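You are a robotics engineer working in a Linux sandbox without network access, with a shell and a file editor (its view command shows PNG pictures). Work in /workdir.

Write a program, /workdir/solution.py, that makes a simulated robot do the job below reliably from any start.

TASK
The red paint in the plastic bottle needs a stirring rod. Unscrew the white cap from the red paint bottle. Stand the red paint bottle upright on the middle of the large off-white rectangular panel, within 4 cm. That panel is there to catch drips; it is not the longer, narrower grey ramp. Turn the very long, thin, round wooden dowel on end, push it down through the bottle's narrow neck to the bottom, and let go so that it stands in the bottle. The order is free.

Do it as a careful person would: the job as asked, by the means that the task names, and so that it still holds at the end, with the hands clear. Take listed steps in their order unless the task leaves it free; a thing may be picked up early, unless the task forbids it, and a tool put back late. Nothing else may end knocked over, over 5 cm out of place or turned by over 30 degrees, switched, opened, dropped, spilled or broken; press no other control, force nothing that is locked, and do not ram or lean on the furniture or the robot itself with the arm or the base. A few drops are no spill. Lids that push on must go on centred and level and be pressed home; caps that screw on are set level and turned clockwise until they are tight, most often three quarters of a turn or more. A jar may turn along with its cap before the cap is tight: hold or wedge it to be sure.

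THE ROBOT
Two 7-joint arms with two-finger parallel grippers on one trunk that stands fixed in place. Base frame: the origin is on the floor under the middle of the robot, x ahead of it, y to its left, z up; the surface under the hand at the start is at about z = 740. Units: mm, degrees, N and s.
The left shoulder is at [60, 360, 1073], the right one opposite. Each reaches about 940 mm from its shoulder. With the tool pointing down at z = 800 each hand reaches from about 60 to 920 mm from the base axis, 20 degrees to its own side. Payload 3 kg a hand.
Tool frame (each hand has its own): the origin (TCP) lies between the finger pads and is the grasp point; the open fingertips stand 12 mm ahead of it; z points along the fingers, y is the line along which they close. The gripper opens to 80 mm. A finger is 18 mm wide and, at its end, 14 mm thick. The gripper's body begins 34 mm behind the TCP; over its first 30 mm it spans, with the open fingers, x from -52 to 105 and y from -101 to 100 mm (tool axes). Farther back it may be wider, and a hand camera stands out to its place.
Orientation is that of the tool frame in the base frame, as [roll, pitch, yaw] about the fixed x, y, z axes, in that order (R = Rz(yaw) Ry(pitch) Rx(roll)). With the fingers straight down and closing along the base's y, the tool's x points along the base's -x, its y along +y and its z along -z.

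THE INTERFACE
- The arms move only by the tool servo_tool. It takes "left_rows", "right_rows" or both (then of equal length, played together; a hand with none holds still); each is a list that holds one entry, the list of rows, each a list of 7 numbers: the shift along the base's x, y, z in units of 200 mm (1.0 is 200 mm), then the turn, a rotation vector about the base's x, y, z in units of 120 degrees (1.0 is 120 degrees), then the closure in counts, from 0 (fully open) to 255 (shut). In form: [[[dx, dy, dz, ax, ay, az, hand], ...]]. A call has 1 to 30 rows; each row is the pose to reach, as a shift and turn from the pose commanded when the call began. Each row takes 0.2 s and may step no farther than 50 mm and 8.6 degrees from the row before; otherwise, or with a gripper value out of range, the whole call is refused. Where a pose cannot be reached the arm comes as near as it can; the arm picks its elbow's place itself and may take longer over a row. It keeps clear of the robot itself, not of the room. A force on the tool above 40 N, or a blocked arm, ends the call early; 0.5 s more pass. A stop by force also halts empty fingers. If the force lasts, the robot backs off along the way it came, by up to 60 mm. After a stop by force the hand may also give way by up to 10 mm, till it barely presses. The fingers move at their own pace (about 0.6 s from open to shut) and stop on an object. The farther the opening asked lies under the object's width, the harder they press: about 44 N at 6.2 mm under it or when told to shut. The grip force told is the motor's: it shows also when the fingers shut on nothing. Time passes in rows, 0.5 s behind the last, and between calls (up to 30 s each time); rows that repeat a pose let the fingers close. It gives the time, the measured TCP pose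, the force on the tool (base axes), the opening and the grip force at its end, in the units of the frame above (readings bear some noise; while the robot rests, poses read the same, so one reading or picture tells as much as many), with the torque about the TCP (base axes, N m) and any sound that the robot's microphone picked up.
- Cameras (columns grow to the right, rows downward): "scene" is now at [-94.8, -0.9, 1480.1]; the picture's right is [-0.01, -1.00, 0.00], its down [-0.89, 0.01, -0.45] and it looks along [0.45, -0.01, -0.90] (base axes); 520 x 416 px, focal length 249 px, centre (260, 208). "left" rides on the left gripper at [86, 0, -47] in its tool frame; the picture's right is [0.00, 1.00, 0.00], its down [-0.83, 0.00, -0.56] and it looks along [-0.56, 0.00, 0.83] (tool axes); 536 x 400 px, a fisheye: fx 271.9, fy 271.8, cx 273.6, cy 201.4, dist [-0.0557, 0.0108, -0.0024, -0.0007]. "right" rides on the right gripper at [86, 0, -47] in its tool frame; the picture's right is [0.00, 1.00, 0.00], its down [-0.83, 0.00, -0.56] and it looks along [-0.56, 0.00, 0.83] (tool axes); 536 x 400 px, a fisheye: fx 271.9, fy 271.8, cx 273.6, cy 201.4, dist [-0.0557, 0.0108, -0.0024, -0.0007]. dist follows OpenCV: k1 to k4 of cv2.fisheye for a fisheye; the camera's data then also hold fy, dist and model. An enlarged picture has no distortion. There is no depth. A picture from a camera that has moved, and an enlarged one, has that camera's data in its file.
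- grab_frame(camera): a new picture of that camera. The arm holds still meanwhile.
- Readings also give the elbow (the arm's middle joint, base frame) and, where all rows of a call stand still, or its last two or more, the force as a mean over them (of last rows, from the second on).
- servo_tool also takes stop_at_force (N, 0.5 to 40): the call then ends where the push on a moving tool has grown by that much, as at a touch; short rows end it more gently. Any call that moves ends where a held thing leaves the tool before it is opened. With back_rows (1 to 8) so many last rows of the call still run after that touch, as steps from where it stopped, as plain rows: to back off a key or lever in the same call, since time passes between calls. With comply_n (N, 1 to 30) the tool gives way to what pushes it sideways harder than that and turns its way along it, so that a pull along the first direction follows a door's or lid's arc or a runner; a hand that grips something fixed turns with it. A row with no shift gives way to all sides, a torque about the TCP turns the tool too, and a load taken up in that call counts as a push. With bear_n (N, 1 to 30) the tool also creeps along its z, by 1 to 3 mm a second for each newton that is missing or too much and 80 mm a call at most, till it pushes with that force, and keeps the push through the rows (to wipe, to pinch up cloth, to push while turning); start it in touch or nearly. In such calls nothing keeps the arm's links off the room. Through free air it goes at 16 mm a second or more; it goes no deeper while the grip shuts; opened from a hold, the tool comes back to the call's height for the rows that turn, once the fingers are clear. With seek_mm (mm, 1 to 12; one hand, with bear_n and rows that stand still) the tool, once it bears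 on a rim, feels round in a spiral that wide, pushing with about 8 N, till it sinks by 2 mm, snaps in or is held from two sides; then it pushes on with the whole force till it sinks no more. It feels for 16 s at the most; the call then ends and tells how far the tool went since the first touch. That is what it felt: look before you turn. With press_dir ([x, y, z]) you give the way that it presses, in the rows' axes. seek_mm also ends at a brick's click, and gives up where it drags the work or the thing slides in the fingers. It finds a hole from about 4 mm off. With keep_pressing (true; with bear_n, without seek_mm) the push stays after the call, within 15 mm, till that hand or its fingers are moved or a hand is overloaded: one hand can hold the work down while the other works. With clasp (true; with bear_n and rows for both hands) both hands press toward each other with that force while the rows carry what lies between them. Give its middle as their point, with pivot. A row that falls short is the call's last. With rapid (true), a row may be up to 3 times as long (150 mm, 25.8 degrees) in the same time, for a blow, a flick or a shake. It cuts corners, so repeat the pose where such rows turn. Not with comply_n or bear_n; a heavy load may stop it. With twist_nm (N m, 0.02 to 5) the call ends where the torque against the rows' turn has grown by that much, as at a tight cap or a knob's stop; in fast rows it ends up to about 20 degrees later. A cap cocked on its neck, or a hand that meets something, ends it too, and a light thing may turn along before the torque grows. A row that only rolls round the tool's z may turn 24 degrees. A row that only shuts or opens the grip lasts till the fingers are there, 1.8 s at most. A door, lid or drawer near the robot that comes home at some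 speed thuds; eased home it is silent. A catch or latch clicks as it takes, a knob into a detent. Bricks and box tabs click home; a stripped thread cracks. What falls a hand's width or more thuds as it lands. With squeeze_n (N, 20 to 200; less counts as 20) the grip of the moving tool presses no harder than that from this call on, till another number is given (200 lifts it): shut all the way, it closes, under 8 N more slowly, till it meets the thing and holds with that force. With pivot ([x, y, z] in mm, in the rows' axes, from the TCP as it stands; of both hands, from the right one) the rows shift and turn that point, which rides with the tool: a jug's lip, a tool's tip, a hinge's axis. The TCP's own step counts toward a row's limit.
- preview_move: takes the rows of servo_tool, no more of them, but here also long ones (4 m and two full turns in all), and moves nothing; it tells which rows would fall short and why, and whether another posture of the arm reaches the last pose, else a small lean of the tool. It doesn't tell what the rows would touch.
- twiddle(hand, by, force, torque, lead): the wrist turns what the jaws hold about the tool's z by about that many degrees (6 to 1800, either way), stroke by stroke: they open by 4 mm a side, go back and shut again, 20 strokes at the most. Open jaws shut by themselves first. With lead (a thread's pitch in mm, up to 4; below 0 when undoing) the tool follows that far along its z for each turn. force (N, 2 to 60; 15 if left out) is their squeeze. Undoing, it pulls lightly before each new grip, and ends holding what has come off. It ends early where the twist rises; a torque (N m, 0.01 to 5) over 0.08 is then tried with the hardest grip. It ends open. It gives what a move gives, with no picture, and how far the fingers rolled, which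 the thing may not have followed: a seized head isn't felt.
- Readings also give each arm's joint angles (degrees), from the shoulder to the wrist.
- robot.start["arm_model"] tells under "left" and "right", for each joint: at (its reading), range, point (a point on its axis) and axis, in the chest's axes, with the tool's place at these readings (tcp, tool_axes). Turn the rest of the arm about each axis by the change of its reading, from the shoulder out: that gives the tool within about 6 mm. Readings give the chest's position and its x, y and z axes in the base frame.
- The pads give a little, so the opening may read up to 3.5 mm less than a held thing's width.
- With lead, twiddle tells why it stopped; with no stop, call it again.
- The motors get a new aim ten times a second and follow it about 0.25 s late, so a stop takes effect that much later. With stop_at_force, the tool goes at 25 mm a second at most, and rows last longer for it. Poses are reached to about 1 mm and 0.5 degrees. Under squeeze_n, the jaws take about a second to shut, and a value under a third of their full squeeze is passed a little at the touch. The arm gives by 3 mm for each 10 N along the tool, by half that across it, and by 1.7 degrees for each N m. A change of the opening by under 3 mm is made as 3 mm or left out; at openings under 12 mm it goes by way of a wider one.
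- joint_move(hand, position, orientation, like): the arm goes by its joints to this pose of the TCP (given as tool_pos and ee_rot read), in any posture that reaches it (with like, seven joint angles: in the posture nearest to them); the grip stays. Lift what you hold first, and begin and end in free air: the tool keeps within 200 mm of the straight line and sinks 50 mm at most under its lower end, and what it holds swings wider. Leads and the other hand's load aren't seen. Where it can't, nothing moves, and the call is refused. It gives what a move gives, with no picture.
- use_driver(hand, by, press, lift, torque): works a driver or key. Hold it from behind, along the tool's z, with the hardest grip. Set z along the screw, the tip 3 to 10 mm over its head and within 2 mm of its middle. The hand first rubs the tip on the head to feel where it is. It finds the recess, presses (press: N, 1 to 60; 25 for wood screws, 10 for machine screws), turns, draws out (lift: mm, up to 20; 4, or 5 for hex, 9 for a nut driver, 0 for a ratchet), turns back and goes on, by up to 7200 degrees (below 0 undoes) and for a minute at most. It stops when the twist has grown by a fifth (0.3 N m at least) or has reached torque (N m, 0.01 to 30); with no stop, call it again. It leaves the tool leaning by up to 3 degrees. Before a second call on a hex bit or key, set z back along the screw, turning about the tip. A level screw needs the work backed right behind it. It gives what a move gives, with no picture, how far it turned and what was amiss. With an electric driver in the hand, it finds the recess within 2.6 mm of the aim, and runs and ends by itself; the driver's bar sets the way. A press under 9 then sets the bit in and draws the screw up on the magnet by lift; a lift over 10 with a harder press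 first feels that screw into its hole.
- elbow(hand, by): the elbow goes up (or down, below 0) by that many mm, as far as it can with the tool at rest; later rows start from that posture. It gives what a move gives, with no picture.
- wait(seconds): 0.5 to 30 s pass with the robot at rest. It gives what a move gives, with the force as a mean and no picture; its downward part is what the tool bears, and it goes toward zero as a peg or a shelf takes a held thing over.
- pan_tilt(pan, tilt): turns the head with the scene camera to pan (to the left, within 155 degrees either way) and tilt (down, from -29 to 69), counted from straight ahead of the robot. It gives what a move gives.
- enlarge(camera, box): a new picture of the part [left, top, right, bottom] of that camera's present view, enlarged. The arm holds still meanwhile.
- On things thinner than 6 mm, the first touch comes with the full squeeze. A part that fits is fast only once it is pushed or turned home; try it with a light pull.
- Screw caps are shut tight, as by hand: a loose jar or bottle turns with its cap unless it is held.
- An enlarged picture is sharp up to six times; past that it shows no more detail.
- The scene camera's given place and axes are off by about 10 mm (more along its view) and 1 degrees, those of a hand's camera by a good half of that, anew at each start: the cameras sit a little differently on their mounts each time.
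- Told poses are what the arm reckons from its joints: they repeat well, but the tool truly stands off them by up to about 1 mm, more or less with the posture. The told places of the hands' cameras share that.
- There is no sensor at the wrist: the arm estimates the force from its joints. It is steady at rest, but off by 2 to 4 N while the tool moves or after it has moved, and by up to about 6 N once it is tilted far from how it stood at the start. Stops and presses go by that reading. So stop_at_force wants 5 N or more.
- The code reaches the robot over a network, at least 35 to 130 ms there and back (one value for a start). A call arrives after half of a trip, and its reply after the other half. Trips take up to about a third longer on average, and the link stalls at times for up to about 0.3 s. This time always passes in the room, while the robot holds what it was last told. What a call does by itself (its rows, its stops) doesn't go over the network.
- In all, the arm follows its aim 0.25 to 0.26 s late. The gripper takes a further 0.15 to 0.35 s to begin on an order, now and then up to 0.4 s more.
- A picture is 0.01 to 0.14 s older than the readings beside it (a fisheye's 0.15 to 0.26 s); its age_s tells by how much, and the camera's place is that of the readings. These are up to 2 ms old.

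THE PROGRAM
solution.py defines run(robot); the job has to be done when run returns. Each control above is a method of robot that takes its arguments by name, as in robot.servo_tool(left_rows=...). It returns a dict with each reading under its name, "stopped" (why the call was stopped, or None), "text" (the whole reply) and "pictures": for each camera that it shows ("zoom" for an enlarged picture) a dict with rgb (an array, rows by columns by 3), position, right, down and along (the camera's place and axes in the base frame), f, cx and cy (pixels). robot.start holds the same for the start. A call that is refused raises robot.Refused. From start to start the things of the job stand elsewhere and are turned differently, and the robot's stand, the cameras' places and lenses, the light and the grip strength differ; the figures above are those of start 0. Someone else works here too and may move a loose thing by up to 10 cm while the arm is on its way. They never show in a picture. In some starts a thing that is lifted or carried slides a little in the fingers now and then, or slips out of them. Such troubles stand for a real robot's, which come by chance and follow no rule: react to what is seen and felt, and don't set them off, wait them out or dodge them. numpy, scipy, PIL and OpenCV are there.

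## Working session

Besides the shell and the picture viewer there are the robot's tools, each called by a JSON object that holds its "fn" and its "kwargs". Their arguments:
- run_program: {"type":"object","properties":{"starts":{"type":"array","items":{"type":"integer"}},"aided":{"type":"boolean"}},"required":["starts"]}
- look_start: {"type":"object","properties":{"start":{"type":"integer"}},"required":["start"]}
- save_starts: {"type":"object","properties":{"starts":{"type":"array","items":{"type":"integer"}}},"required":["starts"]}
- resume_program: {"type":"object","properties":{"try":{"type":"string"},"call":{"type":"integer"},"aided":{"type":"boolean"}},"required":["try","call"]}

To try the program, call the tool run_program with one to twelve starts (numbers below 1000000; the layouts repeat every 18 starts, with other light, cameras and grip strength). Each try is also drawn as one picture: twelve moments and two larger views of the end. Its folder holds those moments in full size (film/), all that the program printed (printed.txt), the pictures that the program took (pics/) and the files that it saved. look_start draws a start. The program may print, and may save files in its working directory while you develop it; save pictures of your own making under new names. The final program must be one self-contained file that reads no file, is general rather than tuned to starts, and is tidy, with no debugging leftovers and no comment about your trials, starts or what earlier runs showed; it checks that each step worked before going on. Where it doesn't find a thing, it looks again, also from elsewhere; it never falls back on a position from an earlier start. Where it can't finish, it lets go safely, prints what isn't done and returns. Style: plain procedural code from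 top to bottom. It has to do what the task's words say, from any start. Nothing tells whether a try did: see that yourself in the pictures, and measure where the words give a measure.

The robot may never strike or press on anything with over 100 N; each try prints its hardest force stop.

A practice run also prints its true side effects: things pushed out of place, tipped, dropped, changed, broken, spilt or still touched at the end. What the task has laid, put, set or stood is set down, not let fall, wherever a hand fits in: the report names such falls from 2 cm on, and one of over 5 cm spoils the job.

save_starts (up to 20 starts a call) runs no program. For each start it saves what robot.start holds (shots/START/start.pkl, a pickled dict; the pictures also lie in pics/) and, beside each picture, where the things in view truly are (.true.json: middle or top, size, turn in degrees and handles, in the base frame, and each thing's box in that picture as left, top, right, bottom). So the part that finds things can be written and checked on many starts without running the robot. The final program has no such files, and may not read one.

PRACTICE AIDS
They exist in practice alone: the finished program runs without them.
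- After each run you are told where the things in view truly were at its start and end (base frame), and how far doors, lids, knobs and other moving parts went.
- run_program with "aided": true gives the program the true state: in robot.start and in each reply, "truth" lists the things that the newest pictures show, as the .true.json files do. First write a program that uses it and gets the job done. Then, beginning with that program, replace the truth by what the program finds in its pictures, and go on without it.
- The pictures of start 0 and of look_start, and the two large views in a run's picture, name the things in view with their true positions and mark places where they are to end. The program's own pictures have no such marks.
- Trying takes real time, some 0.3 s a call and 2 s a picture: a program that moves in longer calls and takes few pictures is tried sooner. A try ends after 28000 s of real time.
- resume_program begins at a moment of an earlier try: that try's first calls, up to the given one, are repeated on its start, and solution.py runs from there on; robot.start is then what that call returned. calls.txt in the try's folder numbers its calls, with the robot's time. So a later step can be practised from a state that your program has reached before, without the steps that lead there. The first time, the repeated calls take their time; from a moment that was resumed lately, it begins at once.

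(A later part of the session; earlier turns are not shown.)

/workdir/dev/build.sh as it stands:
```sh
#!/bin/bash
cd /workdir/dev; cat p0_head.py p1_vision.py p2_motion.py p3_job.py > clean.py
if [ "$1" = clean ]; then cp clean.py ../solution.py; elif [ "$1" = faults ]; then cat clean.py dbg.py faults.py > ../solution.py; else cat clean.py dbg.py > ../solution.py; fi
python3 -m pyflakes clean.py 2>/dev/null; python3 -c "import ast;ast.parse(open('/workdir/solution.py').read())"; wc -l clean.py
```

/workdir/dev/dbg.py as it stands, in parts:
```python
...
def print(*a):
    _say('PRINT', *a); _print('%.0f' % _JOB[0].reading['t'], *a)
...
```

{"fn": "run_program", "kwargs": {"starts": [200,201,202,203,204,205,206,207,208,209,210,211]}}

```text
start 200: the program ran to its end; ended at 212 s after 126 calls; force stops 0; side effects: none; picture: runs/021_start200/film.png
truly, at the start (base frame, mm): red paint bottle middle [481.0, 37.0, 806.0], turned -3.0 degrees; spare floor panel middle [492.0, 364.0, 744.0], turned -66.0 degrees; wooden dowel middle [450.0, -222.0, 742.0], turned -30.0 degrees; lid middle [481.0, 37.0, 862.0], turned -3.0 degrees; spare wheel middle [670.0, -245.0, 751.0], turned -90.0 degrees; model timber middle [735.0, -138.0, 747.0], turned -85.0 degrees; model timber middle [750.0, -160.0, 747.0], turned -86.0 degrees; green battery middle [680.0, -350.0, 750.0], turned -86.0 degrees; model skip middle [680.0, 5.0, 763.0], turned 0.0 degrees; far cab door middle [549.0, -545.0, 899.0], turned to 0.0 degrees (shut 0.0, open 80.0); model pallet middle [775.0, -255.0, 745.0], turned -99.0 degrees; model timber middle [760.0, -75.0, 747.0], turned -104.0 degrees
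truly, at the end (base frame, mm): red paint bottle middle [488.0, 356.0, 814.0], turned -3.0 degrees; spare floor panel middle [492.0, 364.0, 744.0], turned -66.0 degrees; wooden dowel middle [486.0, 363.0, 892.0], turned -173.0 degrees; lid middle [457.0, -74.0, 754.0], turned -119.0 degrees; model skip middle [680.0, 5.0, 763.0], turned 0.0 degrees; spare wheel middle [670.0, -245.0, 751.0], turned -90.0 degrees; model timber middle [735.0, -138.0, 747.0], turned -85.0 degrees; model timber middle [760.0, -75.0, 747.0], turned -104.0 degrees; model timber middle [750.0, -160.0, 747.0], turned -86.0 degrees
truly, parts that move: far cab door turns from 0 (shut) to 80 (open) degrees: 0 at the start, 0 to 0 on the way, 0 at the end; near cab door turns from 0 (shut) to 80 (open) degrees: 0 at the start, 0 to 0 on the way, 0 at the end; truck front wheels turns from 0 (shut) to 360 (open) degrees: -0 at the start, -0 to -0 on the way, -0 at the end
The open bottle stands on the panel with the dowel in it.

start 201: the program ran to its end; ended at 238 s after 145 calls; force stops 0; side effects: none; picture: runs/021_start201/film.png
truly, at the start (base frame, mm): red paint bottle middle [401.0, 151.0, 806.0], turned 122.0 degrees; spare floor panel middle [465.0, 431.0, 744.0], turned -24.0 degrees; wooden dowel middle [450.0, -172.0, 742.0], turned -30.0 degrees; lid middle [401.0, 151.0, 862.0], turned 121.0 degrees; model skip middle [680.0, 55.0, 763.0], turned 0.0 degrees; spare wheel middle [670.0, -195.0, 751.0], turned -90.0 degrees
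truly, at the end (base frame, mm): red paint bottle middle [464.0, 434.0, 814.0], turned 122.0 degrees; spare floor panel middle [465.0, 431.0, 744.0], turned -24.0 degrees; wooden dowel middle [457.0, 435.0, 892.0], turned 172.0 degrees; lid middle [429.0, -70.0, 754.0], turned 6.0 degrees; model skip middle [680.0, 55.0, 763.0], turned 0.0 degrees; spare wheel middle [670.0, -195.0, 751.0], turned -90.0 degrees; model timber middle [735.0, -88.0, 747.0], turned -85.0 degrees; model timber middle [750.0, -110.0, 747.0], turned -86.0 degrees; model timber middle [760.0, -25.0, 747.0], turned -104.0 degrees
truly, parts that move: near cab door turns from 0 (shut) to 80 (open) degrees: 0 at the start, 0 to 0 on the way, 0 at the end; far cab door turns from 0 (shut) to 80 (open) degrees: 0 at the start, 0 to 0 on the way, 0 at the end; truck front wheels turns from 0 (shut) to 360 (open) degrees: -0 at the start, -0 to -0 on the way, -0 at the end
The open bottle stands on the panel with the dowel in it.

start 202: the program ran to its end; ended at 238 s after 148 calls; force stops 0; side effects: none; picture: runs/021_start202/film.png
truly, at the start (base frame, mm): red paint bottle middle [567.0, -95.0, 806.0], turned 23.0 degrees; spare floor panel middle [435.0, 119.0, 744.0], turned -74.0 degrees; wooden dowel middle [450.0, -272.0, 742.0], turned -30.0 degrees; far cab door middle [549.0, -595.0, 899.0], turned to 0.0 degrees (shut 0.0, open 80.0); near cab door middle [375.0, -595.0, 899.0], turned to 0.0 degrees (shut 0.0, open 80.0); lid middle [567.0, -95.0, 862.0], turned 23.0 degrees; model truck middle [462.0, -807.0, 885.0], turned -90.0 degrees; spare wheel middle [670.0, -295.0, 751.0], turned -90.0 degrees; green battery middle [680.0, -400.0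, 750.0], turned -86.0 degrees; truck front wheels middle [462.0, -615.0, 783.0], turned to -0.0 degrees (shut 0.0, open 360.0); model skip middle [680.0, -45.0, 763.0], turned 0.0 degrees
truly, at the end (base frame, mm): red paint bottle middle [439.0, 128.0, 814.0], turned 27.0 degrees; spare floor panel middle [435.0, 119.0, 744.0], turned -74.0 degrees; wooden dowel middle [441.0, 134.0, 892.0], turned 175.0 degrees; lid middle [429.0, -171.0, 754.0], turned -89.0 degrees; model skip middle [680.0, -45.0, 763.0], turned 0.0 degrees; spare wheel middle [670.0, -295.0, 751.0], turned -90.0 degrees; model timber middle [735.0, -188.0, 747.0], turned -85.0 degrees; model timber middle [750.0, -210.0, 747.0], turned -86.0 degrees; model timber middle [760.0, -125.0, 747.0], turned -104.0 degrees
truly, parts that move: far cab door turns from 0 (shut) to 80 (open) degrees: 0 at the start, 0 to 0 on the way, 0 at the end; near cab door turns from 0 (shut) to 80 (open) degrees: 0 at the start, 0 to 0 on the way, 0 at the end; truck front wheels turns from 0 (shut) to 360 (open) degrees: -0 at the start, -0 to -0 on the way, -0 at the end
The open bottle stands on the panel with the dowel in it.

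start 203: the program ran to its end; ended at 234 s after 140 calls; force stops 0; side effects: none; picture: runs/021_start203/film.png
truly, at the start (base frame, mm): red paint bottle middle [412.0, 50.0, 806.0], turned 3.0 degrees; spare floor panel middle [476.0, 311.0, 744.0], turned 21.0 degrees; wooden dowel middle [450.0, -222.0, 742.0], turned -30.0 degrees; paint brush middle [764.0, 291.0, 745.0], turned 5.0 degrees; far cab door middle [549.0, -545.0, 899.0], turned to 0.0 degrees (shut 0.0, open 80.0); paint stirrer middle [791.0, 334.0, 744.0], turned -10.0 degrees; spare wheel middle [670.0, -245.0, 751.0], turned -90.0 degrees; lid middle [412.0, 50.0, 862.0], turned 3.0 degrees
truly, at the end (base frame, mm): red paint bottle middle [472.0, 308.0, 814.0], turned 4.0 degrees; spare floor panel middle [476.0, 311.0, 744.0], turned 21.0 degrees; wooden dowel middle [471.0, 314.0, 892.0], turned -178.0 degrees; lid middle [459.0, -70.0, 754.0], turned -112.0 degrees; model skip middle [680.0, 5.0, 763.0], turned 0.0 degrees; spare wheel middle [670.0, -245.0, 751.0], turned -90.0 degrees; model timber middle [735.0, -138.0, 747.0], turned -85.0 degrees; model timber middle [760.0, -75.0, 747.0], turned -104.0 degrees; model timber middle [750.0, -160.0, 747.0], turned -86.0 degrees
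truly, parts that move: far cab door turns from 0 (shut) to 80 (open) degrees: 0 at the start, 0 to 0 on the way, 0 at the end; near cab door turns from 0 (shut) to 80 (open) degrees: 0 at the start, 0 to 0 on the way, 0 at the end; truck front wheels turns from 0 (shut) to 360 (open) degrees: -0 at the start, -0 to -0 on the way, -0 at the end
The open bottle stands on the panel with the dowel in it.

start 204: the program ran to its end; ended at 252 s after 154 calls; force stops 0; side effects: none; picture: runs/021_start204/film.png
truly, at the start (base frame, mm): red paint bottle middle [568.0, 34.0, 806.0], turned -50.0 degrees; spare floor panel middle [455.0, 440.0, 744.0], turned 146.0 degrees; wooden dowel middle [450.0, -272.0, 742.0], turned -30.0 degrees; lid middle [568.0, 34.0, 862.0], turned -50.0 degrees; spare wheel middle [670.0, -295.0, 751.0], turned -90.0 degrees
truly, at the end (base frame, mm): red paint bottle middle [452.0, 439.0, 814.0], turned -45.0 degrees; spare floor panel middle [455.0, 440.0, 744.0], turned 146.0 degrees; wooden dowel middle [458.0, 443.0, 891.0], turned -161.0 degrees; lid middle [459.0, -70.0, 754.0], turned -164.0 degrees; model skip middle [680.0, -45.0, 763.0], turned 0.0 degrees; model timber middle [735.0, -188.0, 747.0], turned -85.0 degrees; model timber middle [760.0, -125.0, 747.0], turned -104.0 degrees
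truly, parts that move: near cab door turns from 0 (shut) to 80 (open) degrees: 0 at the start, 0 to 0 on the way, 0 at the end; far cab door turns from 0 (shut) to 80 (open) degrees: 0 at the start, 0 to 0 on the way, 0 at the end; truck front wheels turns from 0 (shut) to 360 (open) degrees: -0 at the start, -0 to -0 on the way, -0 at the end
The open bottle stands on the panel with the dowel in it.

start 205: the program ran to its end; ended at 243 s after 145 calls; force stops 0; side effects: none; picture: runs/021_start205/film.png
truly, at the start (base frame, mm): red paint bottle middle [454.0, 20.0, 806.0], turned -114.0 degrees; spare floor panel middle [496.0, 521.0, 744.0], turned -42.0 degrees; wooden dowel middle [500.0, -172.0, 742.0], turned -30.0 degrees; lid middle [454.0, 20.0, 862.0], turned -114.0 degrees; far cab door middle [599.0, -495.0, 899.0], turned to 0.0 degrees (shut 0.0, open 80.0); near cab door middle [425.0, -495.0, 899.0], turned to 0.0 degrees (shut 0.0, open 80.0)
truly, at the end (base frame, mm): red paint bottle middle [495.0, 523.0, 814.0], turned -111.0 degrees; spare floor panel middle [496.0, 521.0, 744.0], turned -42.0 degrees; wooden dowel middle [501.0, 524.0, 892.0], turned -178.0 degrees; lid middle [469.0, -72.0, 754.0], turned 133.0 degrees; model skip middle [730.0, 55.0, 763.0], turned 0.0 degrees; spare wheel middle [720.0, -195.0, 751.0], turned -90.0 degrees
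truly, parts that move: far cab door turns from 0 (shut) to 80 (open) degrees: 0 at the start, 0 to 0 on the way, 0 at the end; near cab door turns from 0 (shut) to 80 (open) degrees: 0 at the start, 0 to 0 on the way, 0 at the end; truck front wheels turns from 0 (shut) to 360 (open) degrees: -0 at the start, -0 to -0 on the way, -0 at the end
The open bottle stands on the panel with the dowel in it.

start 206: the program ran to its end; ended at 241 s after 144 calls; force stops 0; side effects: none; picture: runs/021_start206/film.png
truly, at the start (base frame, mm): red paint bottle middle [564.0, -103.0, 806.0], turned 85.0 degrees; spare floor panel middle [414.0, 382.0, 744.0], turned -178.0 degrees; wooden dowel middle [450.0, -272.0, 742.0], turned -30.0 degrees; lid middle [564.0, -103.0, 862.0], turned 85.0 degrees; far cab door middle [549.0, -595.0, 899.0], turned to 0.0 degrees (shut 0.0, open 80.0); spare wheel middle [670.0, -295.0, 751.0], turned -90.0 degrees
truly, at the end (base frame, mm): red paint bottle middle [408.0, 377.0, 814.0], turned 82.0 degrees; spare floor panel middle [414.0, 382.0, 744.0], turned -178.0 degrees; wooden dowel middle [409.0, 371.0, 892.0], turned -179.0 degrees; lid middle [463.0, -72.0, 754.0], turned -32.0 degrees; model skip middle [680.0, -45.0, 763.0], turned 0.0 degrees; model timber middle [735.0, -188.0, 747.0], turned -85.0 degrees; model timber middle [760.0, -125.0, 747.0], turned -104.0 degrees
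truly, parts that move: far cab door turns from 0 (shut) to 80 (open) degrees: 0 at the start, 0 to 0 on the way, 0 at the end; near cab door turns from 0 (shut) to 80 (open) degrees: 0 at the start, 0 to 0 on the way, 0 at the end; truck front wheels turns from 0 (shut) to 360 (open) degrees: -0 at the start, -0 to -0 on the way, -0 at the end
The open bottle stands on the panel with the dowel in it.

start 207: the program ran to its end; ended at 273 s after 165 calls; force stops 0; side effects: none; picture: runs/021_start207/film.png
truly, at the start (base frame, mm): red paint bottle middle [415.0, 277.0, 806.0], turned -8.0 degrees; spare floor panel middle [456.0, 525.0, 744.0], turned 139.0 degrees; wooden dowel middle [450.0, -222.0, 742.0], turned -30.0 degrees; lid middle [415.0, 277.0, 862.0], turned -8.0 degrees
truly, at the end (base frame, mm): red paint bottle middle [451.0, 524.0, 814.0], turned -9.0 degrees; spare floor panel middle [456.0, 525.0, 744.0], turned 139.0 degrees; wooden dowel middle [446.0, 527.0, 892.0], turned 178.0 degrees; lid middle [460.0, -71.0, 754.0], turned -122.0 degrees; model skip middle [680.0, 5.0, 763.0], turned 0.0 degrees; spare wheel middle [670.0, -245.0, 751.0], turned -90.0 degrees; model timber middle [735.0, -138.0, 747.0], turned -85.0 degrees; model timber middle [760.0, -75.0, 747.0], turned -104.0 degrees
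truly, parts that move: near cab door turns from 0 (shut) to 80 (open) degrees: 0 at the start, 0 to 0 on the way, 0 at the end; far cab door turns from 0 (shut) to 80 (open) degrees: 0 at the start, 0 to 0 on the way, 0 at the end; truck front wheels turns from 0 (shut) to 360 (open) degrees: -0 at the start, -0 to -0 on the way, -0 at the end
Setback: the dowel is not where it was.
The open bottle stands on the panel with the dowel in it.

start 208: the program ran to its end; ended at 284 s after 178 calls; force stops 0; side effects: none; picture: runs/021_start208/film.png
truly, at the start (base frame, mm): red paint bottle middle [534.0, 103.0, 806.0], turned 145.0 degrees; spare floor panel middle [465.0, 285.0, 744.0], turned -127.0 degrees; wooden dowel middle [450.0, -222.0, 742.0], turned -30.0 degrees; lid middle [534.0, 103.0, 862.0], turned 145.0 degrees; spare wheel middle [670.0, -245.0, 751.0], turned -90.0 degrees; model skip middle [680.0, 5.0, 763.0], turned 0.0 degrees; paint brush middle [764.0, 291.0, 745.0], turned 5.0 degrees; model timber middle [735.0, -138.0, 747.0], turned -85.0 degrees; paint stirrer middle [791.0, 334.0, 744.0], turned -10.0 degrees; model timber middle [750.0, -160.0, 747.0], turned -86.0 degrees; model timber middle [760.0, -75.0, 747.0], turned -104.0 degrees; yellow duster middle [773.0, 156.0, 740.0], its own corners [[673.0, 260.0, 741.0], [667.0, 62.0, 741.0], [866.0, 56.0, 742.0], [872.0, 253.0, 741.0]], 100% lying open; green battery middle [680.0, -350.0, 750.0], turned -86.0 degrees; mixing cup middle [870.0, 430.0, 770.0], turned -90.0 degrees; model pallet middle [775.0, -255.0, 745.0], turned -99.0 degrees
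truly, at the end (base frame, mm): red paint bottle middle [468.0, 286.0, 814.0], turned 160.0 degrees; spare floor panel middle [464.0, 287.0, 744.0], turned -128.0 degrees; wooden dowel middle [460.0, 284.0, 889.0], turned -172.0 degrees; lid middle [457.0, -70.0, 754.0], turned 29.0 degrees; model skip middle [680.0, 5.0, 763.0], turned 0.0 degrees; spare wheel middle [670.0, -245.0, 751.0], turned -90.0 degrees; model timber middle [735.0, -138.0, 747.0], turned -85.0 degrees; model timber middle [760.0, -75.0, 747.0], turned -104.0 degrees
truly, parts that move: near cab door turns from 0 (shut) to 80 (open) degrees: 0 at the start, 0 to 0 on the way, 0 at the end; far cab door turns from 0 (shut) to 80 (open) degrees: 0 at the start, 0 to 0 on the way, 0 at the end; truck front wheels turns from 0 (shut) to 360 (open) degrees: -0 at the start, -0 to -0 on the way, -0 at the end
Setback: the bottle is not where it was.
The open bottle stands on the panel with the dowel in it.

start 209: the program ran to its end; ended at 270 s after 168 calls; force stops 0; side effects: none; picture: runs/021_start209/film.png
truly, at the start (base frame, mm): red paint bottle middle [578.0, 136.0, 806.0], turned 126.0 degrees; spare floor panel middle [509.0, 434.0, 744.0], turned 58.0 degrees; wooden dowel middle [500.0, -222.0, 742.0], turned -30.0 degrees; lid middle [578.0, 136.0, 862.0], turned 126.0 degrees; model skip middle [730.0, 5.0, 763.0], turned 0.0 degrees; model timber middle [785.0, -138.0, 747.0], turned -85.0 degrees
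truly, at the end (base frame, mm): red paint bottle middle [508.0, 433.0, 814.0], turned 132.0 degrees; spare floor panel middle [509.0, 434.0, 744.0], turned 58.0 degrees; wooden dowel middle [502.0, 431.0, 892.0], turned -178.0 degrees; lid middle [480.0, -69.0, 754.0], turned 10.0 degrees; model skip middle [730.0, 5.0, 763.0], turned 0.0 degrees; spare wheel middle [720.0, -245.0, 751.0], turned -90.0 degrees
truly, parts that move: near cab door turns from 0 (shut) to 80 (open) degrees: 0 at the start, 0 to 0 on the way, 0 at the end; far cab door turns from 0 (shut) to 80 (open) degrees: 0 at the start, 0 to 0 on the way, 0 at the end; truck front wheels turns from 0 (shut) to 360 (open) degrees: -0 at the start, -0 to -0 on the way, -0 at the end
Setback: the bottle does not stand where it should.
The open bottle stands on the panel with the dowel in it.

start 210: the program ran to its end; ended at 380 s after 244 calls; force stops 0; side effects: none; picture: runs/021_start210/film.png
truly, at the start (base frame, mm): red paint bottle middle [547.0, 92.0, 806.0], turned -95.0 degrees; spare floor panel middle [531.0, 474.0, 744.0], turned -3.0 degrees; wooden dowel middle [500.0, -272.0, 742.0], turned -30.0 degrees; lid middle [547.0, 92.0, 862.0], turned -95.0 degrees; model skip middle [730.0, -45.0, 763.0], turned 0.0 degrees
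truly, at the end (base frame, mm): red paint bottle middle [532.0, 474.0, 814.0], turned -108.0 degrees; spare floor panel middle [531.0, 474.0, 744.0], turned -3.0 degrees; wooden dowel middle [525.0, 471.0, 889.0], turned 131.0 degrees; lid middle [472.0, -72.0, 754.0], turned 148.0 degrees; model skip middle [730.0, -45.0, 763.0], turned 0.0 degrees
truly, parts that move: near cab door turns from 0 (shut) to 80 (open) degrees: 0 at the start, 0 to 0 on the way, 0 at the end; far cab door turns from 0 (shut) to 80 (open) degrees: 0 at the start, 0 to 0 on the way, 0 at the end; truck front wheels turns from 0 (shut) to 360 (open) degrees: -0 at the start, -0 to -0 on the way, -0 at the end; drill switch turns from 0 (shut) to 24 (open) degrees: -0 at the start, -0 to -0 on the way, -0 at the end
Setback: the dowel is not where it was.
Setback: the dowel is not where it was.
Setback: the dowel is not where it was.
Setback: the dowel is not where it was.
Setback: the dowel is not where it was.
The open bottle stands on the panel with the dowel in it.

start 211: the program ran to its end; ended at 267 s after 167 calls; force stops 0; side effects: none; picture: runs/021_start211/film.png
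truly, at the start (base frame, mm): red paint bottle middle [512.0, 330.0, 806.0], turned -118.0 degrees; spare floor panel middle [479.0, 492.0, 744.0], turned -139.0 degrees; wooden dowel middle [500.0, -172.0, 742.0], turned -30.0 degrees; lid middle [512.0, 330.0, 862.0], turned -118.0 degrees
truly, at the end (base frame, mm): red paint bottle middle [472.0, 493.0, 814.0], turned -113.0 degrees; spare floor panel middle [479.0, 492.0, 744.0], turned -139.0 degrees; wooden dowel middle [473.0, 500.0, 892.0], turned 178.0 degrees; lid middle [474.0, -66.0, 754.0], turned 127.0 degrees; model skip middle [730.0, 55.0, 763.0], turned 0.0 degrees; spare wheel middle [720.0, -195.0, 751.0], turned -90.0 degrees; model timber middle [785.0, -88.0, 747.0], turned -85.0 degrees
truly, parts that move: near cab door turns from 0 (shut) to 80 (open) degrees: 0 at the start, 0 to 0 on the way, 0 at the end; far cab door turns from 0 (shut) to 80 (open) degrees: 0 at the start, 0 to 0 on the way, 0 at the end; truck front wheels turns from 0 (shut) to 360 (open) degrees: -0 at the start, -0 to -0 on the way, -0 at the end
The open bottle stands on the panel with the dowel in it.
```

```bash
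cd /workdir; for s in 207 208 209 210; do ls runs/021_start$s/pics | grep png | tr '\n' ' '; echo; done; dev/build.sh
```

```text
000_left.png 000_right.png 000_scene.png 002_left.png 004_right.png 008_right.png 011_right.png 013_right.png 016_right.png 019_right.png 023_right.png 025_right.png 028_right.png 030_right.png 032_right.png 044_right.png 049_right.png 055_right.png 056_left.png 102_left.png 107_right.png 112_right.png 114_right.png 122_right.png 127_right.png 129_right.png 136_right.png 145_left.png 147_left.png 150_left.png 166_left.png 168_left.png 170_left.png 172_left.png 174_left.png 176_left.png 179_left.png 181_left.png 183_left.png 185_left.png 187_zoom.png 199_left.png 
000_left.png 000_right.png 000_scene.png 002_left.png 004_right.png 008_right.png 010_right.png 013_right.png 015_right.png 019_right.png 022_right.png 030_right.png 035_right.png 037_right.png 040_right.png 051_right.png 056_right.png 062_right.png 063_left.png 108_left.png 113_right.png 117_right.png 120_right.png 126_right.png 135_left.png 137_left.png 141_left.png 156_left.png 158_left.png 160_left.png 162_left.png 165_left.png 167_left.png 169_left.png 171_left.png 179_left.png 183_left.png 188_left.png 193_left.png 195_left.png 198_left.png 200_zoom.png 211_left.png 
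000_left.png 000_right.png 000_scene.png 002_left.png 004_right.png 008_right.png 010_right.png 013_right.png 016_right.png 019_right.png 023_right.png 025_right.png 028_right.png 039_right.png 044_right.png 050_right.png 051_left.png 096_left.png 101_right.png 106_right.png 109_right.png 114_right.png 123_left.png 125_left.png 129_left.png 144_left.png 146_left.png 160_left.png 165_left.png 170_left.png 172_left.png 174_left.png 177_left.png 179_left.png 181_left.png 183_left.png 185_left.png 187_left.png 189_zoom.png 201_left.png 
000_left.png 000_right.png 000_scene.png 002_left.png 004_right.png 008_right.png 010_right.png 013_right.png 015_right.png 019_right.png 022_right.png 025_right.png 036_right.png 041_right.png 047_right.png 048_left.png 094_left.png 099_right.png 104_right.png 107_right.png 115_right.png 120_right.png 122_right.png 130_right.png 135_right.png 137_right.png 145_right.png 150_right.png 152_right.png 160_right.png 164_right.png 167_right.png 174_right.png 179_right.png 181_right.png 187_right.png 195_left.png 197_left.png 200_left.png 215_left.png 217_left.png 219_left.png 225_left.png 229_left.png 234_left.png 239_left.png 241_left.png 243_left.png 248_left.png 253_left.png 258_left.png 262_left.png 264_left.png 266_left.png 268_left.png 271_left.png 273_zoom.png 284_left.png 
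1003 clean.py
```

{"fn": "run_program", "kwargs": {"starts": [207,208,209,210], "aided": true}}

```text
start 207: the program ran to its end; ended at 252 s after 151 calls; force stops 0; side effects: none; picture: runs/022_start207/film.png
truly, at the start (base frame, mm): red paint bottle middle [415.0, 277.0, 806.0], turned -8.0 degrees; spare floor panel middle [456.0, 525.0, 744.0], turned 139.0 degrees; wooden dowel middle [450.0, -222.0, 742.0], turned -30.0 degrees; lid middle [415.0, 277.0, 862.0], turned -8.0 degrees
truly, at the end (base frame, mm): red paint bottle middle [453.0, 525.0, 814.0], turned -8.0 degrees; spare floor panel middle [456.0, 525.0, 744.0], turned 139.0 degrees; wooden dowel middle [446.0, 524.0, 892.0], turned -177.0 degrees; lid middle [455.0, -71.0, 754.0], turned -123.0 degrees; model skip middle [680.0, 5.0, 763.0], turned 0.0 degrees; spare wheel middle [670.0, -245.0, 751.0], turned -90.0 degrees; model timber middle [735.0, -138.0, 747.0], turned -85.0 degrees; model timber middle [760.0, -75.0, 747.0], turned -104.0 degrees; model timber middle [750.0, -160.0, 747.0], turned -86.0 degrees
truly, parts that move: near cab door turns from 0 (shut) to 80 (open) degrees: 0 at the start, 0 to 0 on the way, 0 at the end; far cab door turns from 0 (shut) to 80 (open) degrees: 0 at the start, 0 to 0 on the way, 0 at the end; truck front wheels turns from 0 (shut) to 360 (open) degrees: -0 at the start, -0 to -0 on the way, -0 at the end
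252 The open bottle stands on the panel with the dowel in it.

start 208: the program ran to its end; ended at 247 s after 156 calls; force stops 0; side effects: none; picture: runs/022_start208/film.png
truly, at the start (base frame, mm): red paint bottle middle [534.0, 103.0, 806.0], turned 145.0 degrees; spare floor panel middle [465.0, 285.0, 744.0], turned -127.0 degrees; wooden dowel middle [450.0, -222.0, 742.0], turned -30.0 degrees; lid middle [534.0, 103.0, 862.0], turned 145.0 degrees; spare wheel middle [670.0, -245.0, 751.0], turned -90.0 degrees; model skip middle [680.0, 5.0, 763.0], turned 0.0 degrees; paint brush middle [764.0, 291.0, 745.0], turned 5.0 degrees; model timber middle [735.0, -138.0, 747.0], turned -85.0 degrees; paint stirrer middle [791.0, 334.0, 744.0], turned -10.0 degrees; model timber middle [750.0, -160.0, 747.0], turned -86.0 degrees; model timber middle [760.0, -75.0, 747.0], turned -104.0 degrees; yellow duster middle [773.0, 156.0, 740.0], its own corners [[673.0, 260.0, 741.0], [667.0, 62.0, 741.0], [866.0, 56.0, 742.0], [872.0, 253.0, 741.0]], 100% lying open; green battery middle [680.0, -350.0, 750.0], turned -86.0 degrees; mixing cup middle [870.0, 430.0, 770.0], turned -90.0 degrees; model pallet middle [775.0, -255.0, 745.0], turned -99.0 degrees
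truly, at the end (base frame, mm): red paint bottle middle [456.0, 279.0, 814.0], turned 130.0 degrees; spare floor panel middle [465.0, 285.0, 744.0], turned -127.0 degrees; wooden dowel middle [449.0, 280.0, 892.0], turned 170.0 degrees; lid middle [458.0, -69.0, 754.0], turned 29.0 degrees; model skip middle [680.0, 5.0, 763.0], turned 0.0 degrees; spare wheel middle [670.0, -245.0, 751.0], turned -90.0 degrees; model timber middle [735.0, -138.0, 747.0], turned -85.0 degrees; model timber middle [760.0, -75.0, 747.0], turned -104.0 degrees
truly, parts that move: near cab door turns from 0 (shut) to 80 (open) degrees: 0 at the start, 0 to 0 on the way, 0 at the end; far cab door turns from 0 (shut) to 80 (open) degrees: 0 at the start, 0 to 0 on the way, 0 at the end; truck front wheels turns from 0 (shut) to 360 (open) degrees: -0 at the start, -0 to -0 on the way, -0 at the end
246 The open bottle stands on the panel with the dowel in it.

start 209: the program ran to its end; ended at 246 s after 155 calls; force stops 0; side effects: none; picture: runs/022_start209/film.png
truly, at the start (base frame, mm): red paint bottle middle [578.0, 136.0, 806.0], turned 126.0 degrees; spare floor panel middle [509.0, 434.0, 744.0], turned 58.0 degrees; wooden dowel middle [500.0, -222.0, 742.0], turned -30.0 degrees; lid middle [578.0, 136.0, 862.0], turned 126.0 degrees; model skip middle [730.0, 5.0, 763.0], turned 0.0 degrees; model timber middle [785.0, -138.0, 747.0], turned -85.0 degrees
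truly, at the end (base frame, mm): red paint bottle middle [504.0, 440.0, 814.0], turned 127.0 degrees; spare floor panel middle [509.0, 434.0, 744.0], turned 58.0 degrees; wooden dowel middle [499.0, 436.0, 892.0], turned 175.0 degrees; lid middle [480.0, -70.0, 754.0], turned 9.0 degrees; model skip middle [730.0, 5.0, 763.0], turned 0.0 degrees; spare wheel middle [720.0, -245.0, 751.0], turned -90.0 degrees
truly, parts that move: near cab door turns from 0 (shut) to 80 (open) degrees: 0 at the start, 0 to 0 on the way, 0 at the end; far cab door turns from 0 (shut) to 80 (open) degrees: 0 at the start, 0 to 0 on the way, 0 at the end; truck front wheels turns from 0 (shut) to 360 (open) degrees: -0 at the start, -0 to -0 on the way, -0 at the end
246 The open bottle stands on the panel with the dowel in it.

start 210: the program ran to its end; ended at 268 s after 165 calls; force stops 0; side effects: none; picture: runs/022_start210/film.png
truly, at the start (base frame, mm): red paint bottle middle [547.0, 92.0, 806.0], turned -95.0 degrees; spare floor panel middle [531.0, 474.0, 744.0], turned -3.0 degrees; wooden dowel middle [500.0, -272.0, 742.0], turned -30.0 degrees; lid middle [547.0, 92.0, 862.0], turned -95.0 degrees; model skip middle [730.0, -45.0, 763.0], turned 0.0 degrees
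truly, at the end (base frame, mm): red paint bottle middle [532.0, 474.0, 814.0], turned -101.0 degrees; spare floor panel middle [531.0, 474.0, 744.0], turned -3.0 degrees; wooden dowel middle [525.0, 473.0, 892.0], turned 180.0 degrees; lid middle [471.0, -71.0, 754.0], turned 148.0 degrees; model skip middle [730.0, -45.0, 763.0], turned 0.0 degrees
truly, parts that move: near cab door turns from 0 (shut) to 80 (open) degrees: 0 at the start, 0 to 0 on the way, 0 at the end; far cab door turns from 0 (shut) to 80 (open) degrees: 0 at the start, 0 to 0 on the way, 0 at the end; truck front wheels turns from 0 (shut) to 360 (open) degrees: -0 at the start, -0 to -0 on the way, -0 at the end; drill switch turns from 0 (shut) to 24 (open) degrees: -0 at the start, -0 to -0 on the way, -0 at the end
140 Setback: the dowel is not where it was.
267 The open bottle stands on the panel with the dowel in it.
```

```bash
cd /workdir; cat runs/021_start210/pics/107_right.json; echo; grep -n -B8 "PRINT Setback" runs/022_start210/trace.txt | cut -c1-200; tail -1 runs/022_start210/trace.txt; python3 - <<'EOF'
from PIL import Image
fs=['021_start210/pics/104_right','021_start210/pics/107_right','021_start210/pics/122_right','021_start210/pics/181_right','021_start207/pics/114_right','021_start207/pics/129_right']
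ims=[Image.open('runs/'+f+'.png') for f in fs]
W,H=ims[0].size
m=Image.new('RGB',(3*W,2*H))
for i,im in enumerate(ims): m.paste(im,((i%3)*W,(i//3)*H))
m.save('/tmp/a.png')
EOF
```

```text
{"position": [446.2, -368.5, 813.1], "right": [-0.8683, 0.4961, -0.007], "down": [0.4051, 0.7171, 0.5672], "along": [0.2864, 0.4897, -0.8236], "f": 271.9, "cx": 273.6, "cy": 201.4, "fy": 271.8, "dist": [-0.0557, 0.0108, -0.0024, -0.0007], "model": "fisheye", "age_s": 0.234}
107- 135.4   r [478.1, -306.5, 1019.3] F[-0.9, 0.4, -0.7] gap 29.7 q -18 -20 25 146 10 52 -61  
108- 137.0   r [478.1, -306.3, 879.7] F[1.1, -0.1, -0.1] gap 29.7 q -20 0 27 152 0 27 -52  
109- 137.0 PIC 15 see_dowel<w bottle[491.0, 39.0, 806.0] t0 panel[531.0, 474.0, 744.0] t0 dowel[500.0, -272.0, 742.0] t90 lid[471.0, -71.0, 754.0] t0
110- 137.0 see_dowel (, [ 478.1 -306.5], 240.36, 35.00, 25) -> ([ 482.1 -305.5], 240.08) < pinch_dowel
111- 139.5   r [482.5, -305.6, 765.8] F[-0.3, -0.5, -1.2] gap 29.7 q -10 22 12 147 -26 11 -33  
112- 139.5 PIC 16 see_dowel<w bottle[491.0, 40.0, 806.0] t0 panel[531.0, 474.0, 744.0] t0 dowel[506.0, -340.0, 742.0] t90 lid[471.0, -71.0, 754.0] t0
113- 139.5 see_dowel RAISED the dowel is not where it was
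114- 139.5 pinch_dowel RAISED the dowel is not where it was
115: 139.5 PRINT Setback: the dowel is not where it was.
 267.4 errors ['[-4.  -3.2 -1.5]', '[-2.1  1.3 14.1]']
```

View /tmp/a.png

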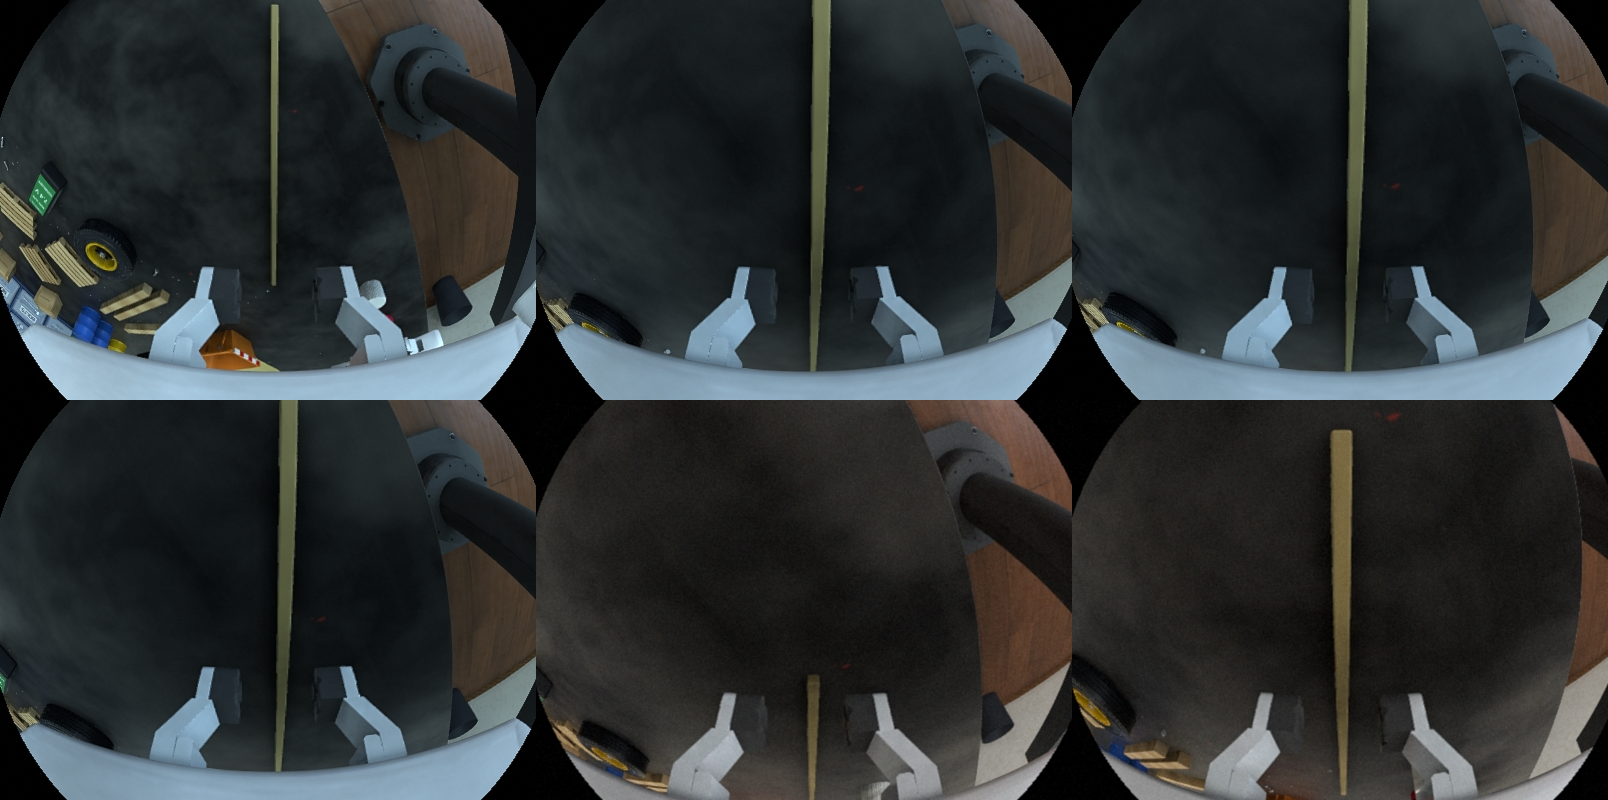

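```bash
cd /workdir; sed -n 155,182p runs/021_start208/calls.txt | tr '\n' ';'; echo; sed -n 143,162p runs/021_start209/calls.txt | tr '\n' ';'; python3 - <<'EOF'
from PIL import Image
import json
fs=['021_start208/pics/%03d_left'%i for i in (162,165,167,169,171,179)]+['021_start209/pics/%03d_left'%i for i in (129,144,146)]
ims=[Image.open('runs/'+f+'.png') for f in fs]
for f in fs: print(f, json.load(open('runs/'+f+'.json'))['position'])
W,H=ims[0].size
m=Image.new('RGB',(3*W,3*H))
for i,im in enumerate(ims): m.paste(im,((i%3)*W,(i//3)*H))
m.save('/tmp/a.png')
EOF
```

```text
155 252.0 s servo_tool;156 254.0 s servo_tool;157 254.1 s grab_frame;158 255.4 s servo_tool;159 257.4 s servo_tool;160 258.3 s servo_tool;161 260.0 s servo_tool;162 260.1 s grab_frame;163 261.2 s servo_tool;164 261.3 s grab_frame;165 262.6 s servo_tool;166 262.7 s grab_frame;167 264.5 s pan_tilt;168 264.5 s enlarge;169 266.8 s servo_tool;170 268.5 s servo_tool;171 271.1 s servo_tool;172 272.5 s servo_tool;173 273.7 s servo_tool;174 274.8 s servo_tool;175 276.4 s servo_tool;176 278.9 s servo_tool;177 283.9 s servo_tool;178 283.9 s grab_frame;
143 236.4 s servo_tool;144 236.4 s grab_frame;145 238.9 s servo_tool;146 239.0 s grab_frame;147 241.5 s servo_tool;148 241.5 s grab_frame;149 243.2 s servo_tool;150 243.2 s grab_frame;151 245.0 s servo_tool;152 245.0 s grab_frame;153 247.6 s servo_tool;154 247.6 s grab_frame;155 248.9 s servo_tool;156 248.9 s grab_frame;157 250.6 s pan_tilt;158 250.6 s enlarge;159 252.8 s servo_tool;160 254.6 s servo_tool;161 257.1 s servo_tool;162 258.7 s servo_tool;021_start208/pics/162_left [477.0, 181.3, 907.9]
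021_start208/pics/165_left [477.3, 217.3, 908.7]
021_start208/pics/167_left [476.4, 216.6, 932.7]
021_start208/pics/169_left [476.5, 251.3, 932.8]
021_start208/pics/171_left [475.6, 331.2, 934.6]
021_start208/pics/179_left [476.5, 331.8, 918.0]
021_start209/pics/129_left [499.6, 88.1, 882.9]
021_start209/pics/144_left [499.6, 88.1, 883.0]
021_start209/pics/146_left [500.2, 88.4, 901.8]
```

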